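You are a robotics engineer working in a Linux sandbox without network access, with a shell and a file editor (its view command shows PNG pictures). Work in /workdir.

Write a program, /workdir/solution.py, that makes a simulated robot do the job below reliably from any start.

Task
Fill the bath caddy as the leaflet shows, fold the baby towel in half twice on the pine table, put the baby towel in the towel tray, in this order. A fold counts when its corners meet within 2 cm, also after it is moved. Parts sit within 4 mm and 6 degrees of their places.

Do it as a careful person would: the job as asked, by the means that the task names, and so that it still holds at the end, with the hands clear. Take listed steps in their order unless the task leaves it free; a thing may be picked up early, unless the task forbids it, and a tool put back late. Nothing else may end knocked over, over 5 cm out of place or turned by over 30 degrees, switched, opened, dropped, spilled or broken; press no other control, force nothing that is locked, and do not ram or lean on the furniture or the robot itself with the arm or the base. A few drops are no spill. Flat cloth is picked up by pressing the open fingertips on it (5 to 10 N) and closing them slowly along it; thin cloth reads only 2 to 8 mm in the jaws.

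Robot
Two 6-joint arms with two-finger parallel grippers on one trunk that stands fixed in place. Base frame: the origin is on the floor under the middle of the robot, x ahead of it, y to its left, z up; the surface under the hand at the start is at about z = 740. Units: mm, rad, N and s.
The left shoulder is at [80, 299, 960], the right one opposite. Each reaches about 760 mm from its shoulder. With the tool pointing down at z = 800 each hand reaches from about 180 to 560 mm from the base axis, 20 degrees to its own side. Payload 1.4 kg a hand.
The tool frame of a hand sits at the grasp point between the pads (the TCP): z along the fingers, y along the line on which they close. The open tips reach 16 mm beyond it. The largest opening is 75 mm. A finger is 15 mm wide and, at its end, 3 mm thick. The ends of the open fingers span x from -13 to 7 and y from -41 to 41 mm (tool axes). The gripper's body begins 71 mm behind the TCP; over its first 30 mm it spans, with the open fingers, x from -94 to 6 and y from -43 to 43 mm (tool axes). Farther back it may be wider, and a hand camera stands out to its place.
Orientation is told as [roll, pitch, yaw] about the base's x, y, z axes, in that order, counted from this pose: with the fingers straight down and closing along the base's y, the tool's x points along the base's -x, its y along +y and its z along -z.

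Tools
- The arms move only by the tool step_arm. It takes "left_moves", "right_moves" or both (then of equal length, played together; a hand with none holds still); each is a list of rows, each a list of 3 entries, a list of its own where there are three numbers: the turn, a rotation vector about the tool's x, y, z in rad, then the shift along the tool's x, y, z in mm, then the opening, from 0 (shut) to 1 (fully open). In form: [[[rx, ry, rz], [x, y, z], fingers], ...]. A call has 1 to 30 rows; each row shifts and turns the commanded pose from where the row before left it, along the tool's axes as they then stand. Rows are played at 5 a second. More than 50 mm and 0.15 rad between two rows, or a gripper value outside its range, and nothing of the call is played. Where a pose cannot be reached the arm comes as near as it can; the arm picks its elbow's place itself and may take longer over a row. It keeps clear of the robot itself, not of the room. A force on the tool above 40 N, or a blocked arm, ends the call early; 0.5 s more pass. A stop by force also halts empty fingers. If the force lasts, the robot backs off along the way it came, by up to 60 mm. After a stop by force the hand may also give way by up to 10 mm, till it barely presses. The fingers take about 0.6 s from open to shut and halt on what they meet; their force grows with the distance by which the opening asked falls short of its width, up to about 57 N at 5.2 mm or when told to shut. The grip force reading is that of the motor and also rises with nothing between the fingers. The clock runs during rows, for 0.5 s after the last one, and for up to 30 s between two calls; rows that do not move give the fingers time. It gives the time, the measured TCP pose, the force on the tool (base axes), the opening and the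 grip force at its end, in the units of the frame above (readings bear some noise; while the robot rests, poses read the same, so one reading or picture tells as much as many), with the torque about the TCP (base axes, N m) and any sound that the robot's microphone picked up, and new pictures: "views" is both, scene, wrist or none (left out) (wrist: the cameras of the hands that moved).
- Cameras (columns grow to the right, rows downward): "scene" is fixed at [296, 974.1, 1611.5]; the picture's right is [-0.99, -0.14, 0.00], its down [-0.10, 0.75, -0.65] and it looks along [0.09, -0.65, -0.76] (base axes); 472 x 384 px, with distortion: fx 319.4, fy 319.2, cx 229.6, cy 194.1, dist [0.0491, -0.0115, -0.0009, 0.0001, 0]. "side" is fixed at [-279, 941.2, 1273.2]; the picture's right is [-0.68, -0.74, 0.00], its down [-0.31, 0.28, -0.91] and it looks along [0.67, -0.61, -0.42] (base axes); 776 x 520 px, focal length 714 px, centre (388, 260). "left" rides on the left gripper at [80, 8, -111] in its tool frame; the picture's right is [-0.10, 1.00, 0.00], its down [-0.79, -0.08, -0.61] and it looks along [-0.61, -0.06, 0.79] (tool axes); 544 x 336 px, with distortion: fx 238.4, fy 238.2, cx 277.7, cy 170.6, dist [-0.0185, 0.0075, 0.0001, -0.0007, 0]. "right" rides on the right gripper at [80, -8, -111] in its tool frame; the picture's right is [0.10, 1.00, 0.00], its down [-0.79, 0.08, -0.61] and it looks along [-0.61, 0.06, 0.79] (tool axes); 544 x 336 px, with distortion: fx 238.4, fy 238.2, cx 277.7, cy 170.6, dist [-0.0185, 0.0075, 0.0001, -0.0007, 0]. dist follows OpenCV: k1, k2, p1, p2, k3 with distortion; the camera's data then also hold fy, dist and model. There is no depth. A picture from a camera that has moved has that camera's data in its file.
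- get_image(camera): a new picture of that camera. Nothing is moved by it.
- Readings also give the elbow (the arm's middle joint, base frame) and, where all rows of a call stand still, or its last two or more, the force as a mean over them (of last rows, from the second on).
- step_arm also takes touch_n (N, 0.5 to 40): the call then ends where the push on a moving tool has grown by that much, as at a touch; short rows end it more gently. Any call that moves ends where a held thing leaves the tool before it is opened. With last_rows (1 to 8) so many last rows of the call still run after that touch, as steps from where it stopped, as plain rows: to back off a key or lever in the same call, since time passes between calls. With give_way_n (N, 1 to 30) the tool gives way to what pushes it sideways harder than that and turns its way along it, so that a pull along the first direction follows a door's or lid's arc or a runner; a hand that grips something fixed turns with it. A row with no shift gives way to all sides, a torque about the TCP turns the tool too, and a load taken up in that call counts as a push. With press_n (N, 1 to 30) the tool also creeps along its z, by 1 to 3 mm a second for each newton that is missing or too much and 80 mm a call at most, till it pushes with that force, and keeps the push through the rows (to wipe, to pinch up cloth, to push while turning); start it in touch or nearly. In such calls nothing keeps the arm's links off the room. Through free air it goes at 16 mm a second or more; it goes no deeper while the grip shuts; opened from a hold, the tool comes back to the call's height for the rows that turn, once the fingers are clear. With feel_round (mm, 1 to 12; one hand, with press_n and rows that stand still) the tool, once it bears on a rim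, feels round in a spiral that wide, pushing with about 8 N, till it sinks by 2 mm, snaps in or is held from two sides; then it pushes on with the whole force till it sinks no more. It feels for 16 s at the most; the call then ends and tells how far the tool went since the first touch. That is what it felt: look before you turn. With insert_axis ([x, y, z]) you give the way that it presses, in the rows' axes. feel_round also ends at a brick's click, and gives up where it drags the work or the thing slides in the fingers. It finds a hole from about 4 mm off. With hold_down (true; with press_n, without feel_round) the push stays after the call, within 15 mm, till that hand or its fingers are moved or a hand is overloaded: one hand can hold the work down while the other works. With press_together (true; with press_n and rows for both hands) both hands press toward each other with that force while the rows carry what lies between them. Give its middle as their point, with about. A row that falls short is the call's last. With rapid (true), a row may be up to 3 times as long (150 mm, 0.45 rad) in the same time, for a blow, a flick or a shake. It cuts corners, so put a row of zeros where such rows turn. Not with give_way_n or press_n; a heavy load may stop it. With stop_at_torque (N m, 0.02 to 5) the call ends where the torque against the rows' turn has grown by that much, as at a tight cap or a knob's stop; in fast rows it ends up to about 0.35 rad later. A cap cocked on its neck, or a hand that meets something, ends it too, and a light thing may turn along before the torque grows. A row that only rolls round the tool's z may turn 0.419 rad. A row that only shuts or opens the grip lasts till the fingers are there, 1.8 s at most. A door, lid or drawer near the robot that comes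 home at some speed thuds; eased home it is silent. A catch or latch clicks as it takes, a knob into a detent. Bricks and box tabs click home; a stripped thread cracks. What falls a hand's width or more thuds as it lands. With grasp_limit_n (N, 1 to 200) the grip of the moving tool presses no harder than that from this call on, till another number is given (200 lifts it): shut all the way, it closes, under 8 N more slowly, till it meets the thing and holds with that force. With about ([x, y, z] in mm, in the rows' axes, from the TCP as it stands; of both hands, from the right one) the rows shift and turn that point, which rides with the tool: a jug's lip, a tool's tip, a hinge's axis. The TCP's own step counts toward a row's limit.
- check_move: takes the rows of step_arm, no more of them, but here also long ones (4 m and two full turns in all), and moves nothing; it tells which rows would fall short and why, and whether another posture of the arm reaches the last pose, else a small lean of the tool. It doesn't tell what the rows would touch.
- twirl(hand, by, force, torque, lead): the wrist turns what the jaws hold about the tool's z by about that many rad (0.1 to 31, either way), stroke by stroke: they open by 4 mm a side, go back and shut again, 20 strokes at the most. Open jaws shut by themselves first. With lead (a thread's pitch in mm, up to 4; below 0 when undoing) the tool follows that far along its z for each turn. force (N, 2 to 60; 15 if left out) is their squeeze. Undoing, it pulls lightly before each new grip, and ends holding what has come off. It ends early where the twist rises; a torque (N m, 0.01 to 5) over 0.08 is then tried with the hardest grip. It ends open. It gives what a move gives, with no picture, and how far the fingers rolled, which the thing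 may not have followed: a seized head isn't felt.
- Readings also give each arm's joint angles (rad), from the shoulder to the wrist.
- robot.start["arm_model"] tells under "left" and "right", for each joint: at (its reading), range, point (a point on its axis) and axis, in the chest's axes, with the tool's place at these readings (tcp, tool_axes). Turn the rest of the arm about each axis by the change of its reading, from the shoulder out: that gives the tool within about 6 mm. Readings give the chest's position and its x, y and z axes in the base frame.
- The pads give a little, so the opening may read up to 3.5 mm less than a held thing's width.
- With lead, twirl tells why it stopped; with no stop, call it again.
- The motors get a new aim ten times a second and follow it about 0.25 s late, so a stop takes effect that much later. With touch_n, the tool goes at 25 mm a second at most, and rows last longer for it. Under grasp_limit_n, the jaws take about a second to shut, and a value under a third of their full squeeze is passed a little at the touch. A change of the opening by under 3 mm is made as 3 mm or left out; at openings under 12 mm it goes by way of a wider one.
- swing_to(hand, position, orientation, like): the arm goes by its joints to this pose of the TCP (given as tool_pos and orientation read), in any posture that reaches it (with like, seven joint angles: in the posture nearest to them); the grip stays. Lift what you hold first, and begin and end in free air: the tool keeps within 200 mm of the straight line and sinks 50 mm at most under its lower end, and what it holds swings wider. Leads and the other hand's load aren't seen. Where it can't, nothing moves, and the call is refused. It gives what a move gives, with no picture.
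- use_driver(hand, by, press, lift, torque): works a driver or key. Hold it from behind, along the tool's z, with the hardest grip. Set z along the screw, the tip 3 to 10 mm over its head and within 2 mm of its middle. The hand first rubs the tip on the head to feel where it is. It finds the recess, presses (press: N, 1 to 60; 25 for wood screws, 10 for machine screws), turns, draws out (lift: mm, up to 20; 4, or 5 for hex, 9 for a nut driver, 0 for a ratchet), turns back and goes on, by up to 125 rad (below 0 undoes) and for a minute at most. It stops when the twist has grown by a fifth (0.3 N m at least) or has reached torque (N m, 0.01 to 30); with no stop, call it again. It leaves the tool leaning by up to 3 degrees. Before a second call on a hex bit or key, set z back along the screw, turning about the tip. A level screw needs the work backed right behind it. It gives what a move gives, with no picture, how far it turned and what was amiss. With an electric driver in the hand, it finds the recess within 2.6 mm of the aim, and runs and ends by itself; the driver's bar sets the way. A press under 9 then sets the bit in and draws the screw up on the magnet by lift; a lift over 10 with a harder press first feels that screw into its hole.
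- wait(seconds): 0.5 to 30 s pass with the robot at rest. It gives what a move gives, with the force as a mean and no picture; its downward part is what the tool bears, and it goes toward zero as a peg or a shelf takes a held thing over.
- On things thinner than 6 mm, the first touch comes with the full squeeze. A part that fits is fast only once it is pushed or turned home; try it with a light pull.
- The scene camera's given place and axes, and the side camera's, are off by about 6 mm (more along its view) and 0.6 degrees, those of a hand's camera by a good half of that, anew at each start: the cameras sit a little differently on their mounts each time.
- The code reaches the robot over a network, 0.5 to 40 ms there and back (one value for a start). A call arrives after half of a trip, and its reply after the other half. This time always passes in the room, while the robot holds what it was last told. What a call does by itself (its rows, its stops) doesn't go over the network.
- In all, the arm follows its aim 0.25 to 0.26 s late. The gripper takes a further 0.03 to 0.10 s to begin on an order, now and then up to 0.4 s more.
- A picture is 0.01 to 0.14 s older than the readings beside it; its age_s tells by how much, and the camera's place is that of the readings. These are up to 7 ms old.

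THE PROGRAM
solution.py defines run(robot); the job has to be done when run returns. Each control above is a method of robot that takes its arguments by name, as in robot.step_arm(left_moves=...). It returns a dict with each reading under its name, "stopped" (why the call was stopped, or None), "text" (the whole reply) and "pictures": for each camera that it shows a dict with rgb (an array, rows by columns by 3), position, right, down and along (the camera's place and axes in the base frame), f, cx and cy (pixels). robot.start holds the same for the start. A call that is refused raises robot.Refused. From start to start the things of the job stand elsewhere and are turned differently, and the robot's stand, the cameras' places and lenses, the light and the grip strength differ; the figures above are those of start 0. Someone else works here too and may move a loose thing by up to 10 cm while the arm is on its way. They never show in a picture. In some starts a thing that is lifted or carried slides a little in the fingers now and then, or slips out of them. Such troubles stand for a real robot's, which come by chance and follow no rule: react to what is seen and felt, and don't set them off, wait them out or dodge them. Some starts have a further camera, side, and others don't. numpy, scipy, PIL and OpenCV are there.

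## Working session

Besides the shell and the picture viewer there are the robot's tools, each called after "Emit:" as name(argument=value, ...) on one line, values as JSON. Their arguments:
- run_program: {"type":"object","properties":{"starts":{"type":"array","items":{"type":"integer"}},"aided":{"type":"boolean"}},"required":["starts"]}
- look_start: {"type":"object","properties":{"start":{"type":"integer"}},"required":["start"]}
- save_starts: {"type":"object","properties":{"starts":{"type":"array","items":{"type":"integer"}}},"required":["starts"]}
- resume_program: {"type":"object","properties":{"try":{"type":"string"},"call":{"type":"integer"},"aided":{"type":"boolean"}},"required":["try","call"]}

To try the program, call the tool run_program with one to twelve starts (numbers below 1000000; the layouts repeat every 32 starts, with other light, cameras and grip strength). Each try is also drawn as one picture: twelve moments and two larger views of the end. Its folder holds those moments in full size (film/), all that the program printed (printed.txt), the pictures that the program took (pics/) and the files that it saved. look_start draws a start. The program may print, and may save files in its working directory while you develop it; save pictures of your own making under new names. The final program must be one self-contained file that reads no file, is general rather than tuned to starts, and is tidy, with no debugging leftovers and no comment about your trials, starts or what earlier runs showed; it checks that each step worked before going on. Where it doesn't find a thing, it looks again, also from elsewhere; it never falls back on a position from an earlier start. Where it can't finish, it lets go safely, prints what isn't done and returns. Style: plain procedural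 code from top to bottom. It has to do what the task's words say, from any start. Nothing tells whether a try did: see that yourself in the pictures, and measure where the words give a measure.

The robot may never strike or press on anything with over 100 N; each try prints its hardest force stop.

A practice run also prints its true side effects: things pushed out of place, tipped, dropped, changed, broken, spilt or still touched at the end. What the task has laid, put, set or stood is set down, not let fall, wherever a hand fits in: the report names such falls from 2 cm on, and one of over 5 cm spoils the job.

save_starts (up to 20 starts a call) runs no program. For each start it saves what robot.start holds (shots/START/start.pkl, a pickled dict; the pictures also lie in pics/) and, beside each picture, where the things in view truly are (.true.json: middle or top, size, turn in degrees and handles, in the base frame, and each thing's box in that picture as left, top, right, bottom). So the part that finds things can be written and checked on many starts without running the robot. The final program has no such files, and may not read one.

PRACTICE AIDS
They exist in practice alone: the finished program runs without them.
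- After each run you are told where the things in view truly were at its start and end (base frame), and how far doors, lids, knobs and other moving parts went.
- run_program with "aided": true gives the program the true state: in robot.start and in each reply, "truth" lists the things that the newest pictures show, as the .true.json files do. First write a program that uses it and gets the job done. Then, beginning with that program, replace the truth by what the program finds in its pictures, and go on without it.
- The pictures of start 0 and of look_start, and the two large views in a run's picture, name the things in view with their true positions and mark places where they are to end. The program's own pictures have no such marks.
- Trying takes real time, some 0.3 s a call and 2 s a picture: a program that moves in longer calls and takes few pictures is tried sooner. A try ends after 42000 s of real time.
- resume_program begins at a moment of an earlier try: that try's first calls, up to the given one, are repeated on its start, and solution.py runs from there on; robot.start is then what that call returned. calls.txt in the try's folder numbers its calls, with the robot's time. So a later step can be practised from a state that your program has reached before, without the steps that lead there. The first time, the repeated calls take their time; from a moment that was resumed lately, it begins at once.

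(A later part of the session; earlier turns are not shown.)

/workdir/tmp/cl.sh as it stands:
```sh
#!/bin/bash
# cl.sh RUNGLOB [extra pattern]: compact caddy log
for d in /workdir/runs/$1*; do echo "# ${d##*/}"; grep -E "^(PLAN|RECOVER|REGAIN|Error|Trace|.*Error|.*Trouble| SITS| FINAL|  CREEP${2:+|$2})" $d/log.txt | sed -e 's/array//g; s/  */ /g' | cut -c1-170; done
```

Emit:
run_program(starts=[384,386,387,390,393,394,396,397,398,400,401,402], aided=true)

```text
start 384: the program ran to its end; ended at 1270 s after 822 calls; force stops 0; side effects: none; picture: runs/138_start384/film.png
truly, at the start (base frame, mm): bath caddy middle [535.0, 350.0, 760.0], turned -96.0 degrees; bath foam bottle middle [329.0, 742.0, 802.0], turned -82.0 degrees; shampoo bottle middle [398.0, 497.0, 799.0], turned 45.0 degrees; body milk bottle middle [586.0, 595.0, 794.0], turned -105.0 degrees; massage oil bottle middle [407.0, 654.0, 789.0], turned -15.0 degrees; caddy divider middle [275.0, 595.0, 769.0], turned -67.0 degrees; caddy divider middle [296.0, 547.0, 769.0], turned -67.0 degrees; baby soap middle [467.0, 604.0, 752.0], turned -3.0 degrees; cream jar middle [325.0, 388.0, 763.0], turned 55.0 degrees; little duck middle [311.0, 294.0, 764.0], turned -144.0 degrees; baby hairbrush middle [286.0, 206.0, 805.0], turned -85.0 degrees; bath thermometer middle [348.0, 215.0, 797.0], turned -85.0 degrees; baby towel middle [433.0, 47.0, 745.0], its own corners [[263.0, 175.0, 743.0], [266.0, -84.0, 743.0], [602.0, -59.0, 743.0], [602.0, 167.0, 743.0]], 95% lying open; towel tray top [487.0, -239.0, 744.0], turned -77.0 degrees; slotted block middle [286.0, 571.0, 750.0], turned -67.0 degrees; brush block middle [317.0, 212.0, 756.0], turned -85.0 degrees
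truly, at the end (base frame, mm): bath caddy middle [535.0, 350.0, 760.0], turned -96.0 degrees; bath foam bottle middle [587.0, 447.0, 808.0], turned -131.0 degrees; shampoo bottle middle [581.0, 390.0, 805.0], turned 78.0 degrees; body milk bottle middle [574.0, 336.0, 800.0], turned -99.0 degrees; massage oil bottle middle [569.0, 279.0, 795.0], turned -81.0 degrees; caddy divider middle [513.0, 408.0, 769.0], turned -96.0 degrees; caddy divider middle [505.0, 332.0, 769.0], turned -96.0 degrees; baby soap middle [517.0, 447.0, 758.0], turned 84.0 degrees; cream jar middle [509.0, 368.0, 769.0], turned 130.0 degrees; little duck middle [500.0, 294.0, 770.0], turned -96.0 degrees; baby hairbrush middle [489.0, 235.0, 806.0], turned -96.0 degrees; bath thermometer middle [561.0, 230.0, 798.0], turned -76.0 degrees; baby towel middle [482.0, -224.0, 756.0], its own corners [[530.0, -140.0, 753.0], [529.0, -140.0, 758.0], [532.0, -148.0, 776.0], [536.0, -140.0, 747.0]], 27% lying open; pine table top [595.0, 200.0, 740.0], turned -90.0 degrees; towel tray top [487.0, -239.0, 744.0], turned -77.0 degrees; brush block middle [321.0, 211.0, 756.0], turned -84.0 degrees
The caddy is filled, and the towel lies folded in the tray. Not done: nothing.

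start 386: the program ran to its end; ended at 1319 s after 861 calls; force stops 0; side effects: none; picture: runs/138_start386/film.png
truly, at the start (base frame, mm): bath caddy middle [464.0, 318.0, 760.0], turned -92.0 degrees; bath foam bottle middle [516.0, 555.0, 802.0], turned -66.0 degrees; shampoo bottle middle [469.0, 700.0, 799.0], turned 146.0 degrees; body milk bottle middle [608.0, 455.0, 794.0], turned -162.0 degrees; massage oil bottle middle [320.0, 694.0, 789.0], turned 178.0 degrees; caddy divider middle [361.0, 597.0, 769.0], turned -87.0 degrees; caddy divider middle [364.0, 545.0, 769.0], turned -87.0 degrees; baby soap middle [285.0, 625.0, 752.0], turned -90.0 degrees; cream jar middle [309.0, 470.0, 763.0], turned -91.0 degrees; little duck middle [300.0, 370.0, 764.0], turned 152.0 degrees; baby hairbrush middle [275.0, 222.0, 805.0], turned -104.0 degrees; bath thermometer middle [336.0, 210.0, 797.0], turned -104.0 degrees; baby towel middle [433.0, 31.0, 745.0], its own corners [[263.0, 159.0, 743.0], [266.0, -101.0, 743.0], [602.0, -75.0, 743.0], [602.0, 152.0, 743.0]], 94% lying open; pine table top [595.0, 200.0, 740.0], turned -90.0 degrees; towel tray top [483.0, -239.0, 744.0], turned -100.0 degrees; brush block middle [306.0, 217.0, 756.0], turned -104.0 degrees
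truly, at the end (base frame, mm): bath caddy middle [464.0, 318.0, 760.0], turned -92.0 degrees; bath foam bottle middle [509.0, 418.0, 808.0], turned -73.0 degrees; shampoo bottle middle [506.0, 362.0, 805.0], turned 151.0 degrees; body milk bottle middle [504.0, 304.0, 800.0], turned -102.0 degrees; massage oil bottle middle [502.0, 248.0, 795.0], turned 75.0 degrees; caddy divider middle [436.0, 374.0, 769.0], turned -92.0 degrees; caddy divider middle [433.0, 298.0, 769.0], turned -92.0 degrees; baby soap middle [438.0, 412.0, 758.0], turned -92.0 degrees; cream jar middle [436.0, 337.0, 769.0], turned -32.0 degrees; little duck middle [432.0, 261.0, 770.0], turned -91.0 degrees; baby hairbrush middle [425.0, 200.0, 806.0], turned -92.0 degrees; bath thermometer middle [494.0, 200.0, 798.0], turned -77.0 degrees; baby towel middle [476.0, -247.0, 756.0], its own corners [[548.0, -183.0, 756.0], [553.0, -183.0, 763.0], [552.0, -195.0, 765.0], [551.0, -185.0, 747.0]], 27% lying open; pine table top [595.0, 200.0, 740.0], turned -90.0 degrees; towel tray top [480.0, -260.0, 744.0], turned -100.0 degrees; brush block middle [312.0, 215.0, 756.0], turned -104.0 degrees
The caddy is filled, and the towel lies folded in the tray. Not done: nothing.

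start 387: the program ran to its end; ended at 1316 s after 842 calls; force stops 0; side effects: none; picture: runs/138_start387/film.png
truly, at the start (base frame, mm): bath caddy middle [525.0, 221.0, 760.0], turned -88.0 degrees; bath foam bottle middle [228.0, 512.0, 802.0], turned 176.0 degrees; shampoo bottle middle [561.0, 429.0, 799.0], turned -72.0 degrees; body milk bottle middle [395.0, 593.0, 794.0], turned 116.0 degrees; massage oil bottle middle [314.0, 379.0, 789.0], turned 35.0 degrees; caddy divider middle [341.0, 504.0, 769.0], turned -97.0 degrees; caddy divider middle [335.0, 453.0, 769.0], turned -97.0 degrees; baby soap middle [361.0, 318.0, 752.0], turned -180.0 degrees; cream jar middle [604.0, 506.0, 763.0], turned 50.0 degrees; little duck middle [446.0, 480.0, 764.0], turned 122.0 degrees; baby hairbrush middle [338.0, 252.0, 805.0], turned -92.0 degrees; bath thermometer middle [400.0, 252.0, 797.0], turned -92.0 degrees; baby towel middle [435.0, -43.0, 745.0], its own corners [[257.0, 74.0, 743.0], [277.0, -184.0, 743.0], [610.0, -137.0, 743.0], [596.0, 87.0, 746.0]], 96% lying open; pine table top [595.0, 100.0, 740.0], turned -90.0 degrees; towel tray top [447.0, -371.0, 744.0], turned -53.0 degrees; brush block middle [369.0, 253.0, 756.0], turned -92.0 degrees
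truly, at the end (base frame, mm): bath caddy middle [525.0, 221.0, 760.0], turned -88.0 degrees; bath foam bottle middle [563.0, 322.0, 808.0], turned 157.0 degrees; shampoo bottle middle [564.0, 268.0, 805.0], turned -23.0 degrees; body milk bottle middle [566.0, 211.0, 800.0], turned 130.0 degrees; massage oil bottle middle [567.0, 154.0, 795.0], turned -23.0 degrees; caddy divider middle [493.0, 275.0, 769.0], turned -88.0 degrees; caddy divider middle [496.0, 199.0, 769.0], turned -88.0 degrees; baby soap middle [494.0, 315.0, 758.0], turned -88.0 degrees; cream jar middle [496.0, 235.0, 769.0], turned -25.0 degrees; little duck middle [499.0, 160.0, 770.0], turned -90.0 degrees; baby hairbrush middle [494.0, 98.0, 806.0], turned -88.0 degrees; bath thermometer middle [566.0, 105.0, 798.0], turned -89.0 degrees; baby towel middle [440.0, -350.0, 755.0], its own corners [[461.0, -252.0, 753.0], [469.0, -248.0, 758.0], [476.0, -263.0, 765.0], [468.0, -259.0, 747.0]], 28% lying open; pine table top [595.0, 100.0, 740.0], turned -90.0 degrees; towel tray top [447.0, -371.0, 744.0], turned -53.0 degrees; slotted block middle [338.0, 480.0, 750.0], turned -96.0 degrees
The caddy is filled, and the towel lies folded in the tray. Not done: nothing.

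start 390: the program ran to its end; ended at 1259 s after 814 calls; force stops 0; side effects: none; picture: runs/138_start390/film.png
truly, at the start (base frame, mm): bath caddy middle [474.0, 358.0, 760.0], turned 83.0 degrees; bath foam bottle middle [594.0, 589.0, 802.0], turned 166.0 degrees; shampoo bottle middle [546.0, 655.0, 799.0], turned 29.0 degrees; body milk bottle middle [494.0, 732.0, 794.0], turned -86.0 degrees; massage oil bottle middle [499.0, 593.0, 789.0], turned 119.0 degrees; caddy divider middle [320.0, 660.0, 769.0], turned -79.0 degrees; caddy divider middle [329.0, 609.0, 769.0], turned -79.0 degrees; baby soap middle [233.0, 658.0, 752.0], turned -117.0 degrees; cream jar middle [298.0, 346.0, 763.0], turned 42.0 degrees; little duck middle [308.0, 445.0, 764.0], turned -141.0 degrees; baby hairbrush middle [270.0, 245.0, 805.0], turned -118.0 degrees; bath thermometer middle [326.0, 218.0, 797.0], turned -118.0 degrees; baby towel middle [410.0, 50.0, 745.0], its own corners [[241.0, 178.0, 743.0], [243.0, -81.0, 743.0], [579.0, -56.0, 743.0], [579.0, 169.0, 743.0]], 97% lying open; pine table top [595.0, 200.0, 740.0], turned -90.0 degrees; towel tray top [469.0, -255.0, 744.0], turned -92.0 degrees; brush block middle [298.0, 232.0, 756.0], turned -118.0 degrees
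truly, at the end (base frame, mm): bath caddy middle [474.0, 358.0, 760.0], turned 83.0 degrees; bath foam bottle middle [424.0, 263.0, 808.0], turned 148.0 degrees; shampoo bottle middle [428.0, 318.0, 805.0], turned -59.0 degrees; body milk bottle middle [436.0, 375.0, 800.0], turned 178.0 degrees; massage oil bottle middle [441.0, 429.0, 795.0], turned 154.0 degrees; caddy divider middle [506.0, 375.0, 769.0], turned -97.0 degrees; caddy divider middle [497.0, 300.0, 769.0], turned -97.0 degrees; baby soap middle [492.0, 263.0, 758.0], turned 83.0 degrees; cream jar middle [502.0, 337.0, 769.0], turned 110.0 degrees; little duck middle [509.0, 412.0, 770.0], turned 83.0 degrees; baby hairbrush middle [522.0, 473.0, 806.0], turned 83.0 degrees; bath thermometer middle [451.0, 478.0, 798.0], turned -35.0 degrees; baby towel middle [470.0, -240.0, 756.0], its own corners [[535.0, -170.0, 753.0], [542.0, -169.0, 759.0], [541.0, -176.0, 765.0], [543.0, -177.0, 747.0]], 27% lying open; pine table top [595.0, 200.0, 740.0], turned -90.0 degrees; towel tray top [469.0, -255.0, 744.0], turned -92.0 degrees; brush block middle [304.0, 228.0, 756.0], turned -118.0 degrees
The caddy is filled, and the towel lies folded in the tray. Not done: nothing.

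start 393: the program ran to its end; ended at 511 s after 321 calls; force stops 0; side effects: none; picture: runs/138_start393/film.png
truly, at the start (base frame, mm): bath caddy middle [472.0, 343.0, 760.0], turned 91.0 degrees; bath foam bottle middle [541.0, 531.0, 802.0], turned 93.0 degrees; shampoo bottle middle [327.0, 718.0, 799.0], turned 21.0 degrees; body milk bottle middle [541.0, 587.0, 794.0], turned -12.0 degrees; massage oil bottle middle [227.0, 472.0, 789.0], turned -21.0 degrees; caddy divider middle [291.0, 609.0, 769.0], turned -74.0 degrees; caddy divider middle [305.0, 559.0, 769.0], turned -74.0 degrees; baby soap middle [277.0, 318.0, 752.0], turned 53.0 degrees; cream jar middle [317.0, 424.0, 763.0], turned 111.0 degrees; little duck middle [402.0, 662.0, 764.0], turned -44.0 degrees; baby hairbrush middle [291.0, 219.0, 805.0], turned -95.0 degrees; bath thermometer middle [353.0, 217.0, 797.0], turned -95.0 degrees; baby towel middle [441.0, 36.0, 745.0], its own corners [[271.0, 164.0, 743.0], [274.0, -95.0, 743.0], [610.0, -70.0, 743.0], [610.0, 156.0, 743.0]], 95% lying open; pine table top [595.0, 200.0, 740.0], turned -90.0 degrees; towel tray top [494.0, -277.0, 744.0], turned -69.0 degrees; brush block middle [323.0, 219.0, 756.0], turned -95.0 degrees
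truly, at the end (base frame, mm): bath caddy middle [472.0, 343.0, 760.0], turned 91.0 degrees; bath foam bottle middle [541.0, 531.0, 802.0], turned 93.0 degrees; shampoo bottle middle [327.0, 718.0, 799.0], turned 21.0 degrees; body milk bottle middle [541.0, 587.0, 794.0], turned -12.0 degrees; massage oil bottle middle [227.0, 472.0, 789.0], turned -21.0 degrees; caddy divider middle [502.0, 289.0, 769.0], turned -89.0 degrees; caddy divider middle [500.0, 365.0, 769.0], turned -89.0 degrees; baby soap middle [430.0, 296.0, 772.0], turned -13.0 degrees; cream jar middle [317.0, 424.0, 763.0], turned 111.0 degrees; little duck middle [402.0, 662.0, 764.0], turned -44.0 degrees; baby hairbrush middle [291.0, 219.0, 805.0], turned -95.0 degrees; bath thermometer middle [353.0, 217.0, 797.0], turned -95.0 degrees; baby towel middle [441.0, 36.0, 745.0], its own corners [[271.0, 164.0, 743.0], [274.0, -95.0, 743.0], [610.0, -70.0, 743.0], [610.0, 156.0, 743.0]], 95% lying open; pine table top [595.0, 200.0, 740.0], turned -90.0 degrees; towel tray top [494.0, -277.0, 744.0], turned -69.0 degrees; brush block middle [323.0, 219.0, 756.0], turned -95.0 degrees
While moving the soap: stopped in row 27 (left hand): the held thing left the tool; the commanded pose is now the measured one
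Stopped, because the soap was not found. Not done: the soap is not in its place in the caddy; the cream jar is not in its place in the caddy; the duck is not in its place in the caddy; the bath foam bottle is not in its place in the caddy; the shampoo bottle is not in its place in the caddy; the body milk bottle is not in its place in the caddy; the massage oil bottle is not in its place in the caddy; the hairbrush is not in its place in the caddy; the thermometer is not in its place in the caddy; the towel is not folded twice; the towel is not in the tray.

start 394: the program ran to its end; ended at 1517 s after 949 calls; force stops 0; side effects: none; picture: runs/138_start394/film.png
truly, at the start (base frame, mm): bath caddy middle [509.0, 408.0, 760.0], turned -90.0 degrees; bath foam bottle middle [640.0, 632.0, 802.0], turned 59.0 degrees; shampoo bottle middle [447.0, 669.0, 799.0], turned 23.0 degrees; body milk bottle middle [631.0, 406.0, 794.0], turned -1.0 degrees; massage oil bottle middle [287.0, 553.0, 789.0], turned -96.0 degrees; caddy divider middle [318.0, 673.0, 769.0], turned -83.0 degrees; caddy divider middle [325.0, 622.0, 769.0], turned -83.0 degrees; baby soap middle [361.0, 499.0, 752.0], turned -90.0 degrees; cream jar middle [613.0, 723.0, 763.0], turned -1.0 degrees; little duck middle [292.0, 465.0, 764.0], turned 53.0 degrees; baby hairbrush middle [305.0, 357.0, 805.0], turned -74.0 degrees; bath thermometer middle [363.0, 377.0, 797.0], turned -74.0 degrees; baby towel middle [440.0, 95.0, 745.0], its own corners [[278.0, 233.0, 743.0], [266.0, -26.0, 743.0], [602.0, -21.0, 743.0], [616.0, 205.0, 743.0]], 96% lying open; pine table top [645.0, 250.0, 740.0], turned -90.0 degrees; towel tray top [416.0, -143.0, 744.0],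 turned -85.0 degrees; towel tray middle [416.0, -143.0, 754.0], turned -85.0 degrees
truly, at the end (base frame, mm): bath caddy middle [509.0, 408.0, 760.0], turned -90.0 degrees; bath foam bottle middle [549.0, 508.0, 808.0], turned 43.0 degrees; shampoo bottle middle [550.0, 454.0, 805.0], turned 58.0 degrees; body milk bottle middle [550.0, 397.0, 800.0], turned 25.0 degrees; massage oil bottle middle [549.0, 340.0, 795.0], turned 124.0 degrees; caddy divider middle [479.0, 387.0, 769.0], turned -90.0 degrees; caddy divider middle [480.0, 463.0, 769.0], turned -90.0 degrees; baby soap middle [480.0, 502.0, 758.0], turned -90.0 degrees; cream jar middle [480.0, 424.0, 769.0], turned 32.0 degrees; little duck middle [481.0, 348.0, 770.0], turned -91.0 degrees; baby hairbrush middle [474.0, 289.0, 806.0], turned -93.0 degrees; bath thermometer middle [547.0, 292.0, 798.0], turned -77.0 degrees; baby towel middle [406.0, -133.0, 756.0], its own corners [[458.0, -52.0, 752.0], [461.0, -50.0, 758.0], [468.0, -60.0, 770.0], [460.0, -52.0, 747.0]], 27% lying open; pine table top [645.0, 250.0, 740.0], turned -90.0 degrees; towel tray top [416.0, -143.0, 744.0], turned -85.0 degrees; brush block middle [340.0, 369.0, 756.0], turned -73.0 degrees
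The caddy is filled, and the towel lies folded in the tray. Not done: nothing.

start 396: the program ran to its end; ended at 1285 s after 830 calls; force stops 0; side effects: none; picture: runs/138_start396/film.png
truly, at the start (base frame, mm): bath caddy middle [484.0, 403.0, 760.0], turned 88.0 degrees; bath foam bottle middle [523.0, 753.0, 802.0], turned 4.0 degrees; shampoo bottle middle [447.0, 830.0, 799.0], turned -149.0 degrees; body milk bottle middle [346.0, 830.0, 794.0], turned 177.0 degrees; massage oil bottle middle [540.0, 575.0, 789.0], turned -28.0 degrees; caddy divider middle [381.0, 669.0, 769.0], turned -87.0 degrees; caddy divider middle [384.0, 618.0, 769.0], turned -87.0 degrees; baby soap middle [271.0, 674.0, 752.0], turned -137.0 degrees; cream jar middle [339.0, 517.0, 763.0], turned 33.0 degrees; little duck middle [244.0, 572.0, 764.0], turned 155.0 degrees; baby hairbrush middle [219.0, 346.0, 805.0], turned -121.0 degrees; bath thermometer middle [274.0, 317.0, 797.0], turned -121.0 degrees; baby towel middle [360.0, 100.0, 745.0], its own corners [[191.0, 228.0, 743.0], [193.0, -31.0, 743.0], [529.0, -6.0, 743.0], [529.0, 219.0, 743.0]], 97% lying open; pine table top [545.0, 250.0, 740.0], turned -90.0 degrees; towel tray top [343.0, -177.0, 744.0], turned -110.0 degrees; towel tray middle [343.0, -177.0, 754.0], turned -110.0 degrees
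truly, at the end (base frame, mm): bath caddy middle [484.0, 403.0, 760.0], turned 88.0 degrees; bath foam bottle middle [439.0, 303.0, 808.0], turned -24.0 degrees; shampoo bottle middle [443.0, 359.0, 805.0], turned 119.0 degrees; body milk bottle middle [445.0, 416.0, 800.0], turned 74.0 degrees; massage oil bottle middle [448.0, 471.0, 795.0], turned -46.0 degrees; caddy divider middle [513.0, 423.0, 769.0], turned -92.0 degrees; caddy divider middle [511.0, 347.0, 769.0], turned -92.0 degrees; baby soap middle [510.0, 308.0, 758.0], turned 87.0 degrees; cream jar middle [513.0, 384.0, 769.0], turned 49.0 degrees; little duck middle [515.0, 463.0, 770.0], turned 87.0 degrees; baby hairbrush middle [523.0, 520.0, 806.0], turned 88.0 degrees; bath thermometer middle [452.0, 521.0, 798.0], turned -63.0 degrees; baby towel middle [334.0, -160.0, 757.0], its own corners [[410.0, -113.0, 756.0], [415.0, -110.0, 757.0], [421.0, -114.0, 778.0], [416.0, -112.0, 747.0]], 27% lying open; pine table top [545.0, 250.0, 740.0], turned -90.0 degrees; towel tray top [343.0, -177.0, 744.0], turned -110.0 degrees; brush block middle [255.0, 331.0, 756.0], turned -120.0 degrees
The caddy is filled, and the towel lies folded in the tray. Not done: nothing.

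start 397: the program ran to its end; ended at 1409 s after 891 calls; force stops 0; side effects: none; picture: runs/138_start397/film.png
truly, at the start (base frame, mm): bath caddy middle [523.0, 329.0, 760.0], turned -89.0 degrees; bath foam bottle middle [334.0, 729.0, 802.0], turned 113.0 degrees; shampoo bottle middle [331.0, 396.0, 799.0], turned 178.0 degrees; body milk bottle middle [492.0, 525.0, 794.0], turned -52.0 degrees; massage oil bottle middle [508.0, 679.0, 789.0], turned 55.0 degrees; caddy divider middle [405.0, 575.0, 769.0], turned -114.0 degrees; caddy divider middle [383.0, 528.0, 769.0], turned -114.0 degrees; baby soap middle [250.0, 404.0, 752.0], turned -63.0 degrees; cream jar middle [346.0, 315.0, 763.0], turned 126.0 degrees; little duck middle [618.0, 634.0, 764.0], turned 151.0 degrees; baby hairbrush middle [309.0, 217.0, 805.0], turned -78.0 degrees; bath thermometer middle [369.0, 233.0, 797.0], turned -78.0 degrees; baby towel middle [425.0, 51.0, 745.0], its own corners [[259.0, 183.0, 743.0], [255.0, -76.0, 743.0], [591.0, -59.0, 743.0], [597.0, 167.0, 743.0]], 95% lying open; pine table top [595.0, 200.0, 740.0], turned -90.0 degrees; towel tray top [503.0, -244.0, 744.0], turned -106.0 degrees; slotted block middle [394.0, 552.0, 750.0], turned -114.0 degrees
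truly, at the end (base frame, mm): bath caddy middle [523.0, 329.0, 760.0], turned -89.0 degrees; bath foam bottle middle [561.0, 432.0, 808.0], turned 69.0 degrees; shampoo bottle middle [563.0, 374.0, 805.0], turned 6.0 degrees; body milk bottle middle [563.0, 319.0, 800.0], turned -30.0 degrees; massage oil bottle middle [565.0, 264.0, 795.0], turned 54.0 degrees; caddy divider middle [493.0, 383.0, 769.0], turned -89.0 degrees; caddy divider middle [494.0, 308.0, 769.0], turned -88.0 degrees; baby soap middle [493.0, 421.0, 758.0], turned -89.0 degrees; cream jar middle [494.0, 345.0, 769.0], turned -143.0 degrees; little duck middle [494.0, 270.0, 770.0], turned -87.0 degrees; baby hairbrush middle [491.0, 209.0, 806.0], turned -89.0 degrees; bath thermometer middle [563.0, 213.0, 798.0], turned -65.0 degrees; baby towel middle [504.0, -232.0, 755.0], its own corners [[584.0, -176.0, 755.0], [583.0, -175.0, 761.0], [584.0, -187.0, 774.0], [587.0, -178.0, 747.0]], 27% lying open; pine table top [595.0, 200.0, 740.0], turned -90.0 degrees; towel tray top [503.0, -244.0, 744.0], turned -106.0 degrees; brush block middle [344.0, 226.0, 756.0], turned -77.0 degrees
While moving the shampoo bottle: stopped in row 5 (left hand): the held thing left the tool; the commanded pose is now the measured one
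The caddy is filled, and the towel lies folded in the tray. Not done: nothing.

start 398: the program ran to its end; ended at 1344 s after 870 calls; force stops 0; side effects: none; picture: runs/138_start398/film.png
truly, at the start (base frame, mm): bath caddy middle [459.0, 358.0, 760.0], turned -90.0 degrees; bath foam bottle middle [450.0, 593.0, 802.0], turned -7.0 degrees; shampoo bottle middle [599.0, 280.0, 799.0], turned -53.0 degrees; body milk bottle middle [704.0, 597.0, 794.0], turned -14.0 degrees; massage oil bottle middle [530.0, 577.0, 789.0], turned 54.0 degrees; caddy divider middle [353.0, 660.0, 769.0], turned -70.0 degrees; caddy divider middle [371.0, 611.0, 769.0], turned -70.0 degrees; baby soap middle [262.0, 690.0, 752.0], turned -71.0 degrees; cream jar middle [367.0, 543.0, 763.0], turned -175.0 degrees; little duck middle [263.0, 345.0, 764.0], turned -36.0 degrees; baby hairbrush middle [252.0, 247.0, 805.0], turned -108.0 degrees; bath thermometer middle [312.0, 230.0, 797.0], turned -108.0 degrees; baby towel middle [408.0, 41.0, 745.0], its own corners [[239.0, 170.0, 743.0], [240.0, -89.0, 743.0], [576.0, -66.0, 743.0], [578.0, 160.0, 743.0]], 96% lying open; pine table top [595.0, 200.0, 740.0], turned -90.0 degrees; towel tray top [365.0, -214.0, 744.0], turned -97.0 degrees; brush block middle [282.0, 240.0, 756.0], turned -108.0 degrees
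truly, at the end (base frame, mm): bath caddy middle [459.0, 358.0, 760.0], turned -90.0 degrees; bath foam bottle middle [500.0, 459.0, 808.0], turned -29.0 degrees; shampoo bottle middle [500.0, 404.0, 805.0], turned 20.0 degrees; body milk bottle middle [499.0, 346.0, 800.0], turned -29.0 degrees; massage oil bottle middle [499.0, 290.0, 795.0], turned 75.0 degrees; caddy divider middle [429.0, 413.0, 769.0], turned -90.0 degrees; caddy divider middle [430.0, 337.0, 769.0], turned -90.0 degrees; baby soap middle [430.0, 453.0, 758.0], turned -90.0 degrees; cream jar middle [430.0, 376.0, 769.0], turned -162.0 degrees; little duck middle [431.0, 299.0, 770.0], turned -90.0 degrees; baby hairbrush middle [424.0, 239.0, 806.0], turned -90.0 degrees; bath thermometer middle [498.0, 240.0, 798.0], turned -105.0 degrees; baby towel middle [365.0, -223.0, 755.0], its own corners [[440.0, -160.0, 754.0], [445.0, -160.0, 760.0], [445.0, -173.0, 766.0], [444.0, -162.0, 747.0]], 26% lying open; pine table top [595.0, 200.0, 740.0], turned -90.0 degrees; towel tray top [362.0, -238.0, 744.0], turned -98.0 degrees; brush block middle [287.0, 238.0, 756.0], turned -108.0 degrees
The caddy is filled, and the towel lies folded in the tray. Not done: nothing.

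start 400: the program ran to its end; ended at 1368 s after 882 calls; force stops 0; side effects: none; picture: runs/138_start400/film.png
truly, at the start (base frame, mm): bath caddy middle [459.0, 358.0, 760.0], turned -90.0 degrees; bath foam bottle middle [621.0, 452.0, 802.0], turned 52.0 degrees; shampoo bottle middle [592.0, 746.0, 799.0], turned 73.0 degrees; body milk bottle middle [487.0, 626.0, 794.0], turned -32.0 degrees; massage oil bottle middle [596.0, 293.0, 789.0], turned 146.0 degrees; caddy divider middle [256.0, 553.0, 769.0], turned -95.0 degrees; caddy divider middle [252.0, 501.0, 769.0], turned -95.0 degrees; baby soap middle [403.0, 670.0, 752.0], turned -67.0 degrees; cream jar middle [277.0, 382.0, 763.0], turned -47.0 degrees; little duck middle [257.0, 289.0, 764.0], turned -164.0 degrees; baby hairbrush middle [251.0, 212.0, 805.0], turned -97.0 degrees; bath thermometer middle [313.0, 208.0, 797.0], turned -97.0 degrees; baby towel middle [385.0, 44.0, 745.0], its own corners [[207.0, 161.0, 743.0], [227.0, -98.0, 743.0], [560.0, -51.0, 743.0], [546.0, 175.0, 743.0]], 96% lying open; pine table top [595.0, 200.0, 740.0], turned -90.0 degrees; towel tray top [419.0, -216.0, 744.0], turned -92.0 degrees; brush block middle [282.0, 212.0, 756.0], turned -97.0 degrees
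truly, at the end (base frame, mm): bath caddy middle [459.0, 358.0, 760.0], turned -90.0 degrees; bath foam bottle middle [500.0, 459.0, 808.0], turned 50.0 degrees; shampoo bottle middle [498.0, 402.0, 805.0], turned 53.0 degrees; body milk bottle middle [500.0, 347.0, 800.0], turned 10.0 degrees; massage oil bottle middle [500.0, 290.0, 795.0], turned 151.0 degrees; caddy divider middle [429.0, 413.0, 769.0], turned -90.0 degrees; caddy divider middle [431.0, 337.0, 769.0], turned -90.0 degrees; baby soap middle [430.0, 450.0, 758.0], turned -89.0 degrees; cream jar middle [429.0, 374.0, 769.0], turned 12.0 degrees; little duck middle [431.0, 298.0, 770.0], turned -90.0 degrees; baby hairbrush middle [425.0, 237.0, 806.0], turned -91.0 degrees; bath thermometer middle [497.0, 241.0, 798.0], turned -110.0 degrees; baby towel middle [416.0, -225.0, 755.0], its own corners [[484.0, -155.0, 755.0], [488.0, -154.0, 761.0], [490.0, -167.0, 767.0], [485.0, -156.0, 747.0]], 27% lying open; pine table top [595.0, 200.0, 740.0], turned -90.0 degrees; towel tray top [418.0, -240.0, 744.0], turned -92.0 degrees; brush block middle [289.0, 209.0, 756.0], turned -96.0 degrees
The caddy is filled, and the towel lies folded in the tray. Not done: nothing.

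start 401: the program ran to its end; ended at 1349 s after 872 calls; force stops 0; side effects: none; picture: runs/138_start401/film.png
truly, at the start (base frame, mm): bath caddy middle [519.0, 284.0, 760.0], turned 97.0 degrees; bath foam bottle middle [575.0, 479.0, 802.0], turned -32.0 degrees; shampoo bottle middle [468.0, 512.0, 799.0], turned 53.0 degrees; body milk bottle middle [409.0, 594.0, 794.0], turned 105.0 degrees; massage oil bottle middle [341.0, 575.0, 789.0], turned 155.0 degrees; caddy divider middle [335.0, 464.0, 769.0], turned -91.0 degrees; caddy divider middle [334.0, 412.0, 769.0], turned -91.0 degrees; baby soap middle [256.0, 406.0, 752.0], turned -69.0 degrees; cream jar middle [243.0, 310.0, 763.0], turned -121.0 degrees; little duck middle [371.0, 298.0, 764.0], turned 44.0 degrees; baby hairbrush middle [268.0, 189.0, 805.0], turned -85.0 degrees; bath thermometer middle [330.0, 197.0, 797.0], turned -85.0 degrees; baby towel middle [410.0, 0.0, 745.0], its own corners [[241.0, 128.0, 743.0], [243.0, -131.0, 743.0], [579.0, -106.0, 743.0], [579.0, 119.0, 743.0]], 97% lying open; pine table top [595.0, 150.0, 740.0], turned -90.0 degrees; towel tray top [455.0, -301.0, 744.0], turned -88.0 degrees; brush block middle [299.0, 194.0, 756.0], turned -85.0 degrees
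truly, at the end (base frame, mm): bath caddy middle [519.0, 284.0, 760.0], turned 97.0 degrees; bath foam bottle middle [493.0, 179.0, 808.0], turned -60.0 degrees; shampoo bottle middle [486.0, 235.0, 805.0], turned 74.0 degrees; body milk bottle middle [479.0, 290.0, 800.0], turned 123.0 degrees; massage oil bottle middle [473.0, 346.0, 795.0], turned 153.0 degrees; caddy divider middle [555.0, 233.0, 769.0], turned -82.0 degrees; caddy divider middle [544.0, 308.0, 769.0], turned -83.0 degrees; baby soap middle [558.0, 196.0, 758.0], turned 97.0 degrees; cream jar middle [551.0, 271.0, 769.0], turned 103.0 degrees; little duck middle [543.0, 344.0, 770.0], turned 97.0 degrees; baby hairbrush middle [539.0, 405.0, 806.0], turned 96.0 degrees; bath thermometer middle [469.0, 395.0, 798.0], turned -1.0 degrees; baby towel middle [452.0, -286.0, 756.0], its own corners [[514.0, -211.0, 754.0], [511.0, -210.0, 760.0], [523.0, -221.0, 764.0], [517.0, -212.0, 747.0]], 27% lying open; pine table top [595.0, 150.0, 740.0], turned -90.0 degrees; towel tray top [455.0, -301.0, 744.0], turned -88.0 degrees; slotted block middle [335.0, 440.0, 750.0], turned -91.0 degrees
The caddy is filled, and the towel lies folded in the tray. Not done: nothing.

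start 402: the program ran to its end; ended at 1398 s after 909 calls; force stops 0; side effects: none; picture: runs/138_start402/film.png
truly, at the start (base frame, mm): bath caddy middle [492.0, 425.0, 760.0], turned -98.0 degrees; bath foam bottle middle [597.0, 729.0, 802.0], turned 87.0 degrees; shampoo bottle middle [433.0, 609.0, 799.0], turned -11.0 degrees; body milk bottle middle [359.0, 558.0, 794.0], turned -136.0 degrees; massage oil bottle middle [365.0, 407.0, 789.0], turned 169.0 degrees; caddy divider middle [317.0, 724.0, 769.0], turned -87.0 degrees; caddy divider middle [319.0, 672.0, 769.0], turned -87.0 degrees; baby soap middle [217.0, 711.0, 752.0], turned 177.0 degrees; cream jar middle [215.0, 570.0, 763.0], turned 36.0 degrees; little duck middle [253.0, 446.0, 764.0], turned -166.0 degrees; baby hairbrush middle [203.0, 316.0, 805.0], turned -70.0 degrees; bath thermometer middle [260.0, 340.0, 797.0], turned -70.0 degrees; baby towel middle [384.0, 155.0, 745.0], its own corners [[211.0, 279.0, 743.0], [220.0, 19.0, 743.0], [555.0, 53.0, 743.0], [550.0, 279.0, 743.0]], 95% lying open; pine table top [545.0, 300.0, 740.0], turned -90.0 degrees; towel tray top [381.0, -110.0, 744.0], turned -76.0 degrees; towel tray middle [381.0, -110.0, 754.0], turned -76.0 degrees
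truly, at the end (base frame, mm): bath caddy middle [492.0, 425.0, 760.0], turned -98.0 degrees; bath foam bottle middle [545.0, 519.0, 808.0], turned 70.0 degrees; shampoo bottle middle [538.0, 465.0, 805.0], turned -9.0 degrees; body milk bottle middle [530.0, 410.0, 800.0], turned -111.0 degrees; massage oil bottle middle [523.0, 352.0, 795.0], turned 90.0 degrees; caddy divider middle [459.0, 408.0, 769.0], turned -98.0 degrees; caddy divider middle [471.0, 483.0, 769.0], turned -98.0 degrees; baby soap middle [477.0, 522.0, 758.0], turned -98.0 degrees; cream jar middle [465.0, 447.0, 769.0], turned 60.0 degrees; little duck middle [454.0, 370.0, 770.0], turned -98.0 degrees; baby hairbrush middle [440.0, 312.0, 806.0], turned -96.0 degrees; bath thermometer middle [513.0, 304.0, 798.0], turned -124.0 degrees; baby towel middle [376.0, -129.0, 757.0], its own corners [[414.0, -44.0, 755.0], [416.0, -38.0, 756.0], [424.0, -41.0, 775.0], [413.0, -44.0, 747.0]], 28% lying open; pine table top [545.0, 300.0, 740.0], turned -90.0 degrees; towel tray top [388.0, -136.0, 744.0], turned -76.0 degrees; brush block middle [242.0, 331.0, 756.0], turned -69.0 degrees
The caddy is filled, and the towel lies folded in the tray. Not done: nothing.
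```

```bash
cd /workdir/tmp; python3 ts.py 138; ./cl.sh 138_start393 | tail -20; ls ../runs/138_start393 | head -50; tail -30 ../runs/138_start393/calls.txt | cut -c1-150
```

```text
384 L(-4 10)R(7 17) | r4.2 (-4 9)(-5 19)(-12 12) =20 | r8.4 (-5 5)(-8 15)(-7 -2) =17 | j (-6 1)(-7 2)(-6 -7)z29 =9
386 L(-1 10)R(14 16) | r6.0 (0 10)(5 8)(-11 3) =17 | r8.5 (-4 5)(2 6)(1 -12) =19 | j (-3 1)(2 2)(3 -10) =13
387 L(-2 17)R(17 28) | r6.1 (-2 16)(9 4)(-7 6) =16 | r8.5 (-1 12)(8 6)(3 -8) =21 | j (-1 10)(7 8)(4 -8) =19
390 L(-6 14)R(15 24) | r4.8 (-6 12)(3 10)(-14 11) =18 | r8.5 (-6 11)(-1 16)(-2 -1) =17 | j (-8 7)(-1 8)(-2 1) =11
393 
394 L(-2 8)R(4 13) | l3.9 (-1 9)(2 11)(0 1) =11 | r9.0 (-3 4)(0 7)(4 -10) =18 | j (-2 0)(1 2)(7 -9) =13
396 L(-5 11)R(8 20) | r5.6 (-4 8)(2 18)(-1 10) =18 | r9.2 (-7 4)(-2 16)(5 0) =18 | j (-5 -3)(-2 2)(5 0)z31 =11
397 L(-1 8)R(10 18) | r3.8 (-1 8)(-2 12)(-9 2) =12 | r8.4 (-3 3)(-4 8)(-2 -8) =16 | j (-3 1)(-5 2)(0 -9)z27 =12
398 L(-3 10)R(12 18) | r6.4 (-3 9)(-1 8)(-10 -3) =14 | r8.6 (-4 3)(0 6)(0 -13) =19 | j (-4 1)(1 2)(2 -11) =14
400 L(0 10)R(13 20) | r5.0 (2 9)(4 4)(-5 -5) =16 | r8.7 (0 4)(4 4)(3 -13) =17 | j (-1 1)(3 2)(5 -11) =13
401 L(-2 1)R(3 7) | r6.1 (-1 1)(-7 9)(-8 -5) =14 | r8.6 (-3 -1)(-7 6)(1 -14) =22 | j (-3 1)(-6 2)(6 -9) =16
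402 L(2 -2)R(2 3) | l3.9 (2 -1)(5 21)(3 8) =22 | r9.9 (0 0)(5 18)(9 1) =19 | j (1 0)(4 5)(11 0)z28 =11
# 138_start393
PLAN 115 first divider final c2 (0, 18) l0.1 [292.5 609.8 746. ]
 SITS 162 first divider True s0.88 n70 (([0.7, 1.5, 0. ]), -1, 't0') TRUE off [ 0.5 -0.1 0. ] yaw 0 tilt 0
PLAN 162 second divider final c2 (0, 18) l0.1 [305.6 559.2 746. ]
 SITS 202 second divider True s0.92 n71 (([ 0.3, 1.5, -0. ]), -1, 't0') TRUE off [-0.5 0.6 0. ] yaw 0 tilt 0
PLAN 202 soap final c2 (0, 0) l0.0 [276.5 317.9 740.3]
REGAIN 219 left stopped in row 27 (left hand): the held thing left the tool; the commanded pose is now the measured one [ -44.3 93.4 -116.3 56.3 16.3 209. ]
REGAIN 220 right stopped in row 27 (left hand): the held thing left the tool; the commanded pose is now the measured one [-12.4 -22.9 -23.1 21.4 -14.2 -20.6]
RECOVER 221 soap stopped in row 27 (left hand): the held thing left the tool; the commanded pose is now the [429.6 299.2 853.4] [([430.0, 296.0, 772.0], 90, -13.0)]
PLAN 265 soap final c10 (0, 12) l0.7 [582. 130. 739.9]
calls.txt
film
film.png
land.txt
log.txt
pics
printed.txt
solution.py
state115.pkl
state162.pkl
state202.pkl
v10.pkl
v101.pkl
v105.pkl
v109.pkl
v113.pkl
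v118.pkl
v121.pkl
v124.pkl
v128.pkl
v13.pkl
v131.pkl
v134.pkl
v137.pkl
v143.pkl
v16.pkl
v162.pkl
v165.pkl
v168.pkl
v171.pkl
v175.pkl
v178.pkl
v181.pkl
v184.pkl
v187.pkl
v19.pkl
v202.pkl
v205.pkl
v208.pkl
v211.pkl
v215.pkl
v218.pkl
v22.pkl
v228.pkl
v232.pkl
v236.pkl
v240.pkl
v244.pkl
v248.pkl
v25.pkl
292 459.2 s get_image
293 464.2 s step_arm
294 465.3 s step_arm
295 466.3 s wait
296 466.3 s get_image
297 469.3 s step_arm
298 470.5 s step_arm
299 471.5 s wait
300 471.5 s get_image
301 477.1 s step_arm
302 478.2 s step_arm
303 479.3 s wait
304 479.3 s get_image
305 482.9 s step_arm
306 484.0 s step_arm
307 485.0 s wait
308 485.1 s get_image
309 488.7 s step_arm
310 489.9 s step_arm
311 490.9 s wait
312 490.9 s get_image
313 495.8 s step_arm
314 496.9 s step_arm
315 497.9 s wait
316 497.9 s get_image
317 503.4 s get_image
318 507.5 s step_arm
319 508.7 s step_arm
320 510.0 s step_arm
321 511.1 s step_arm
```

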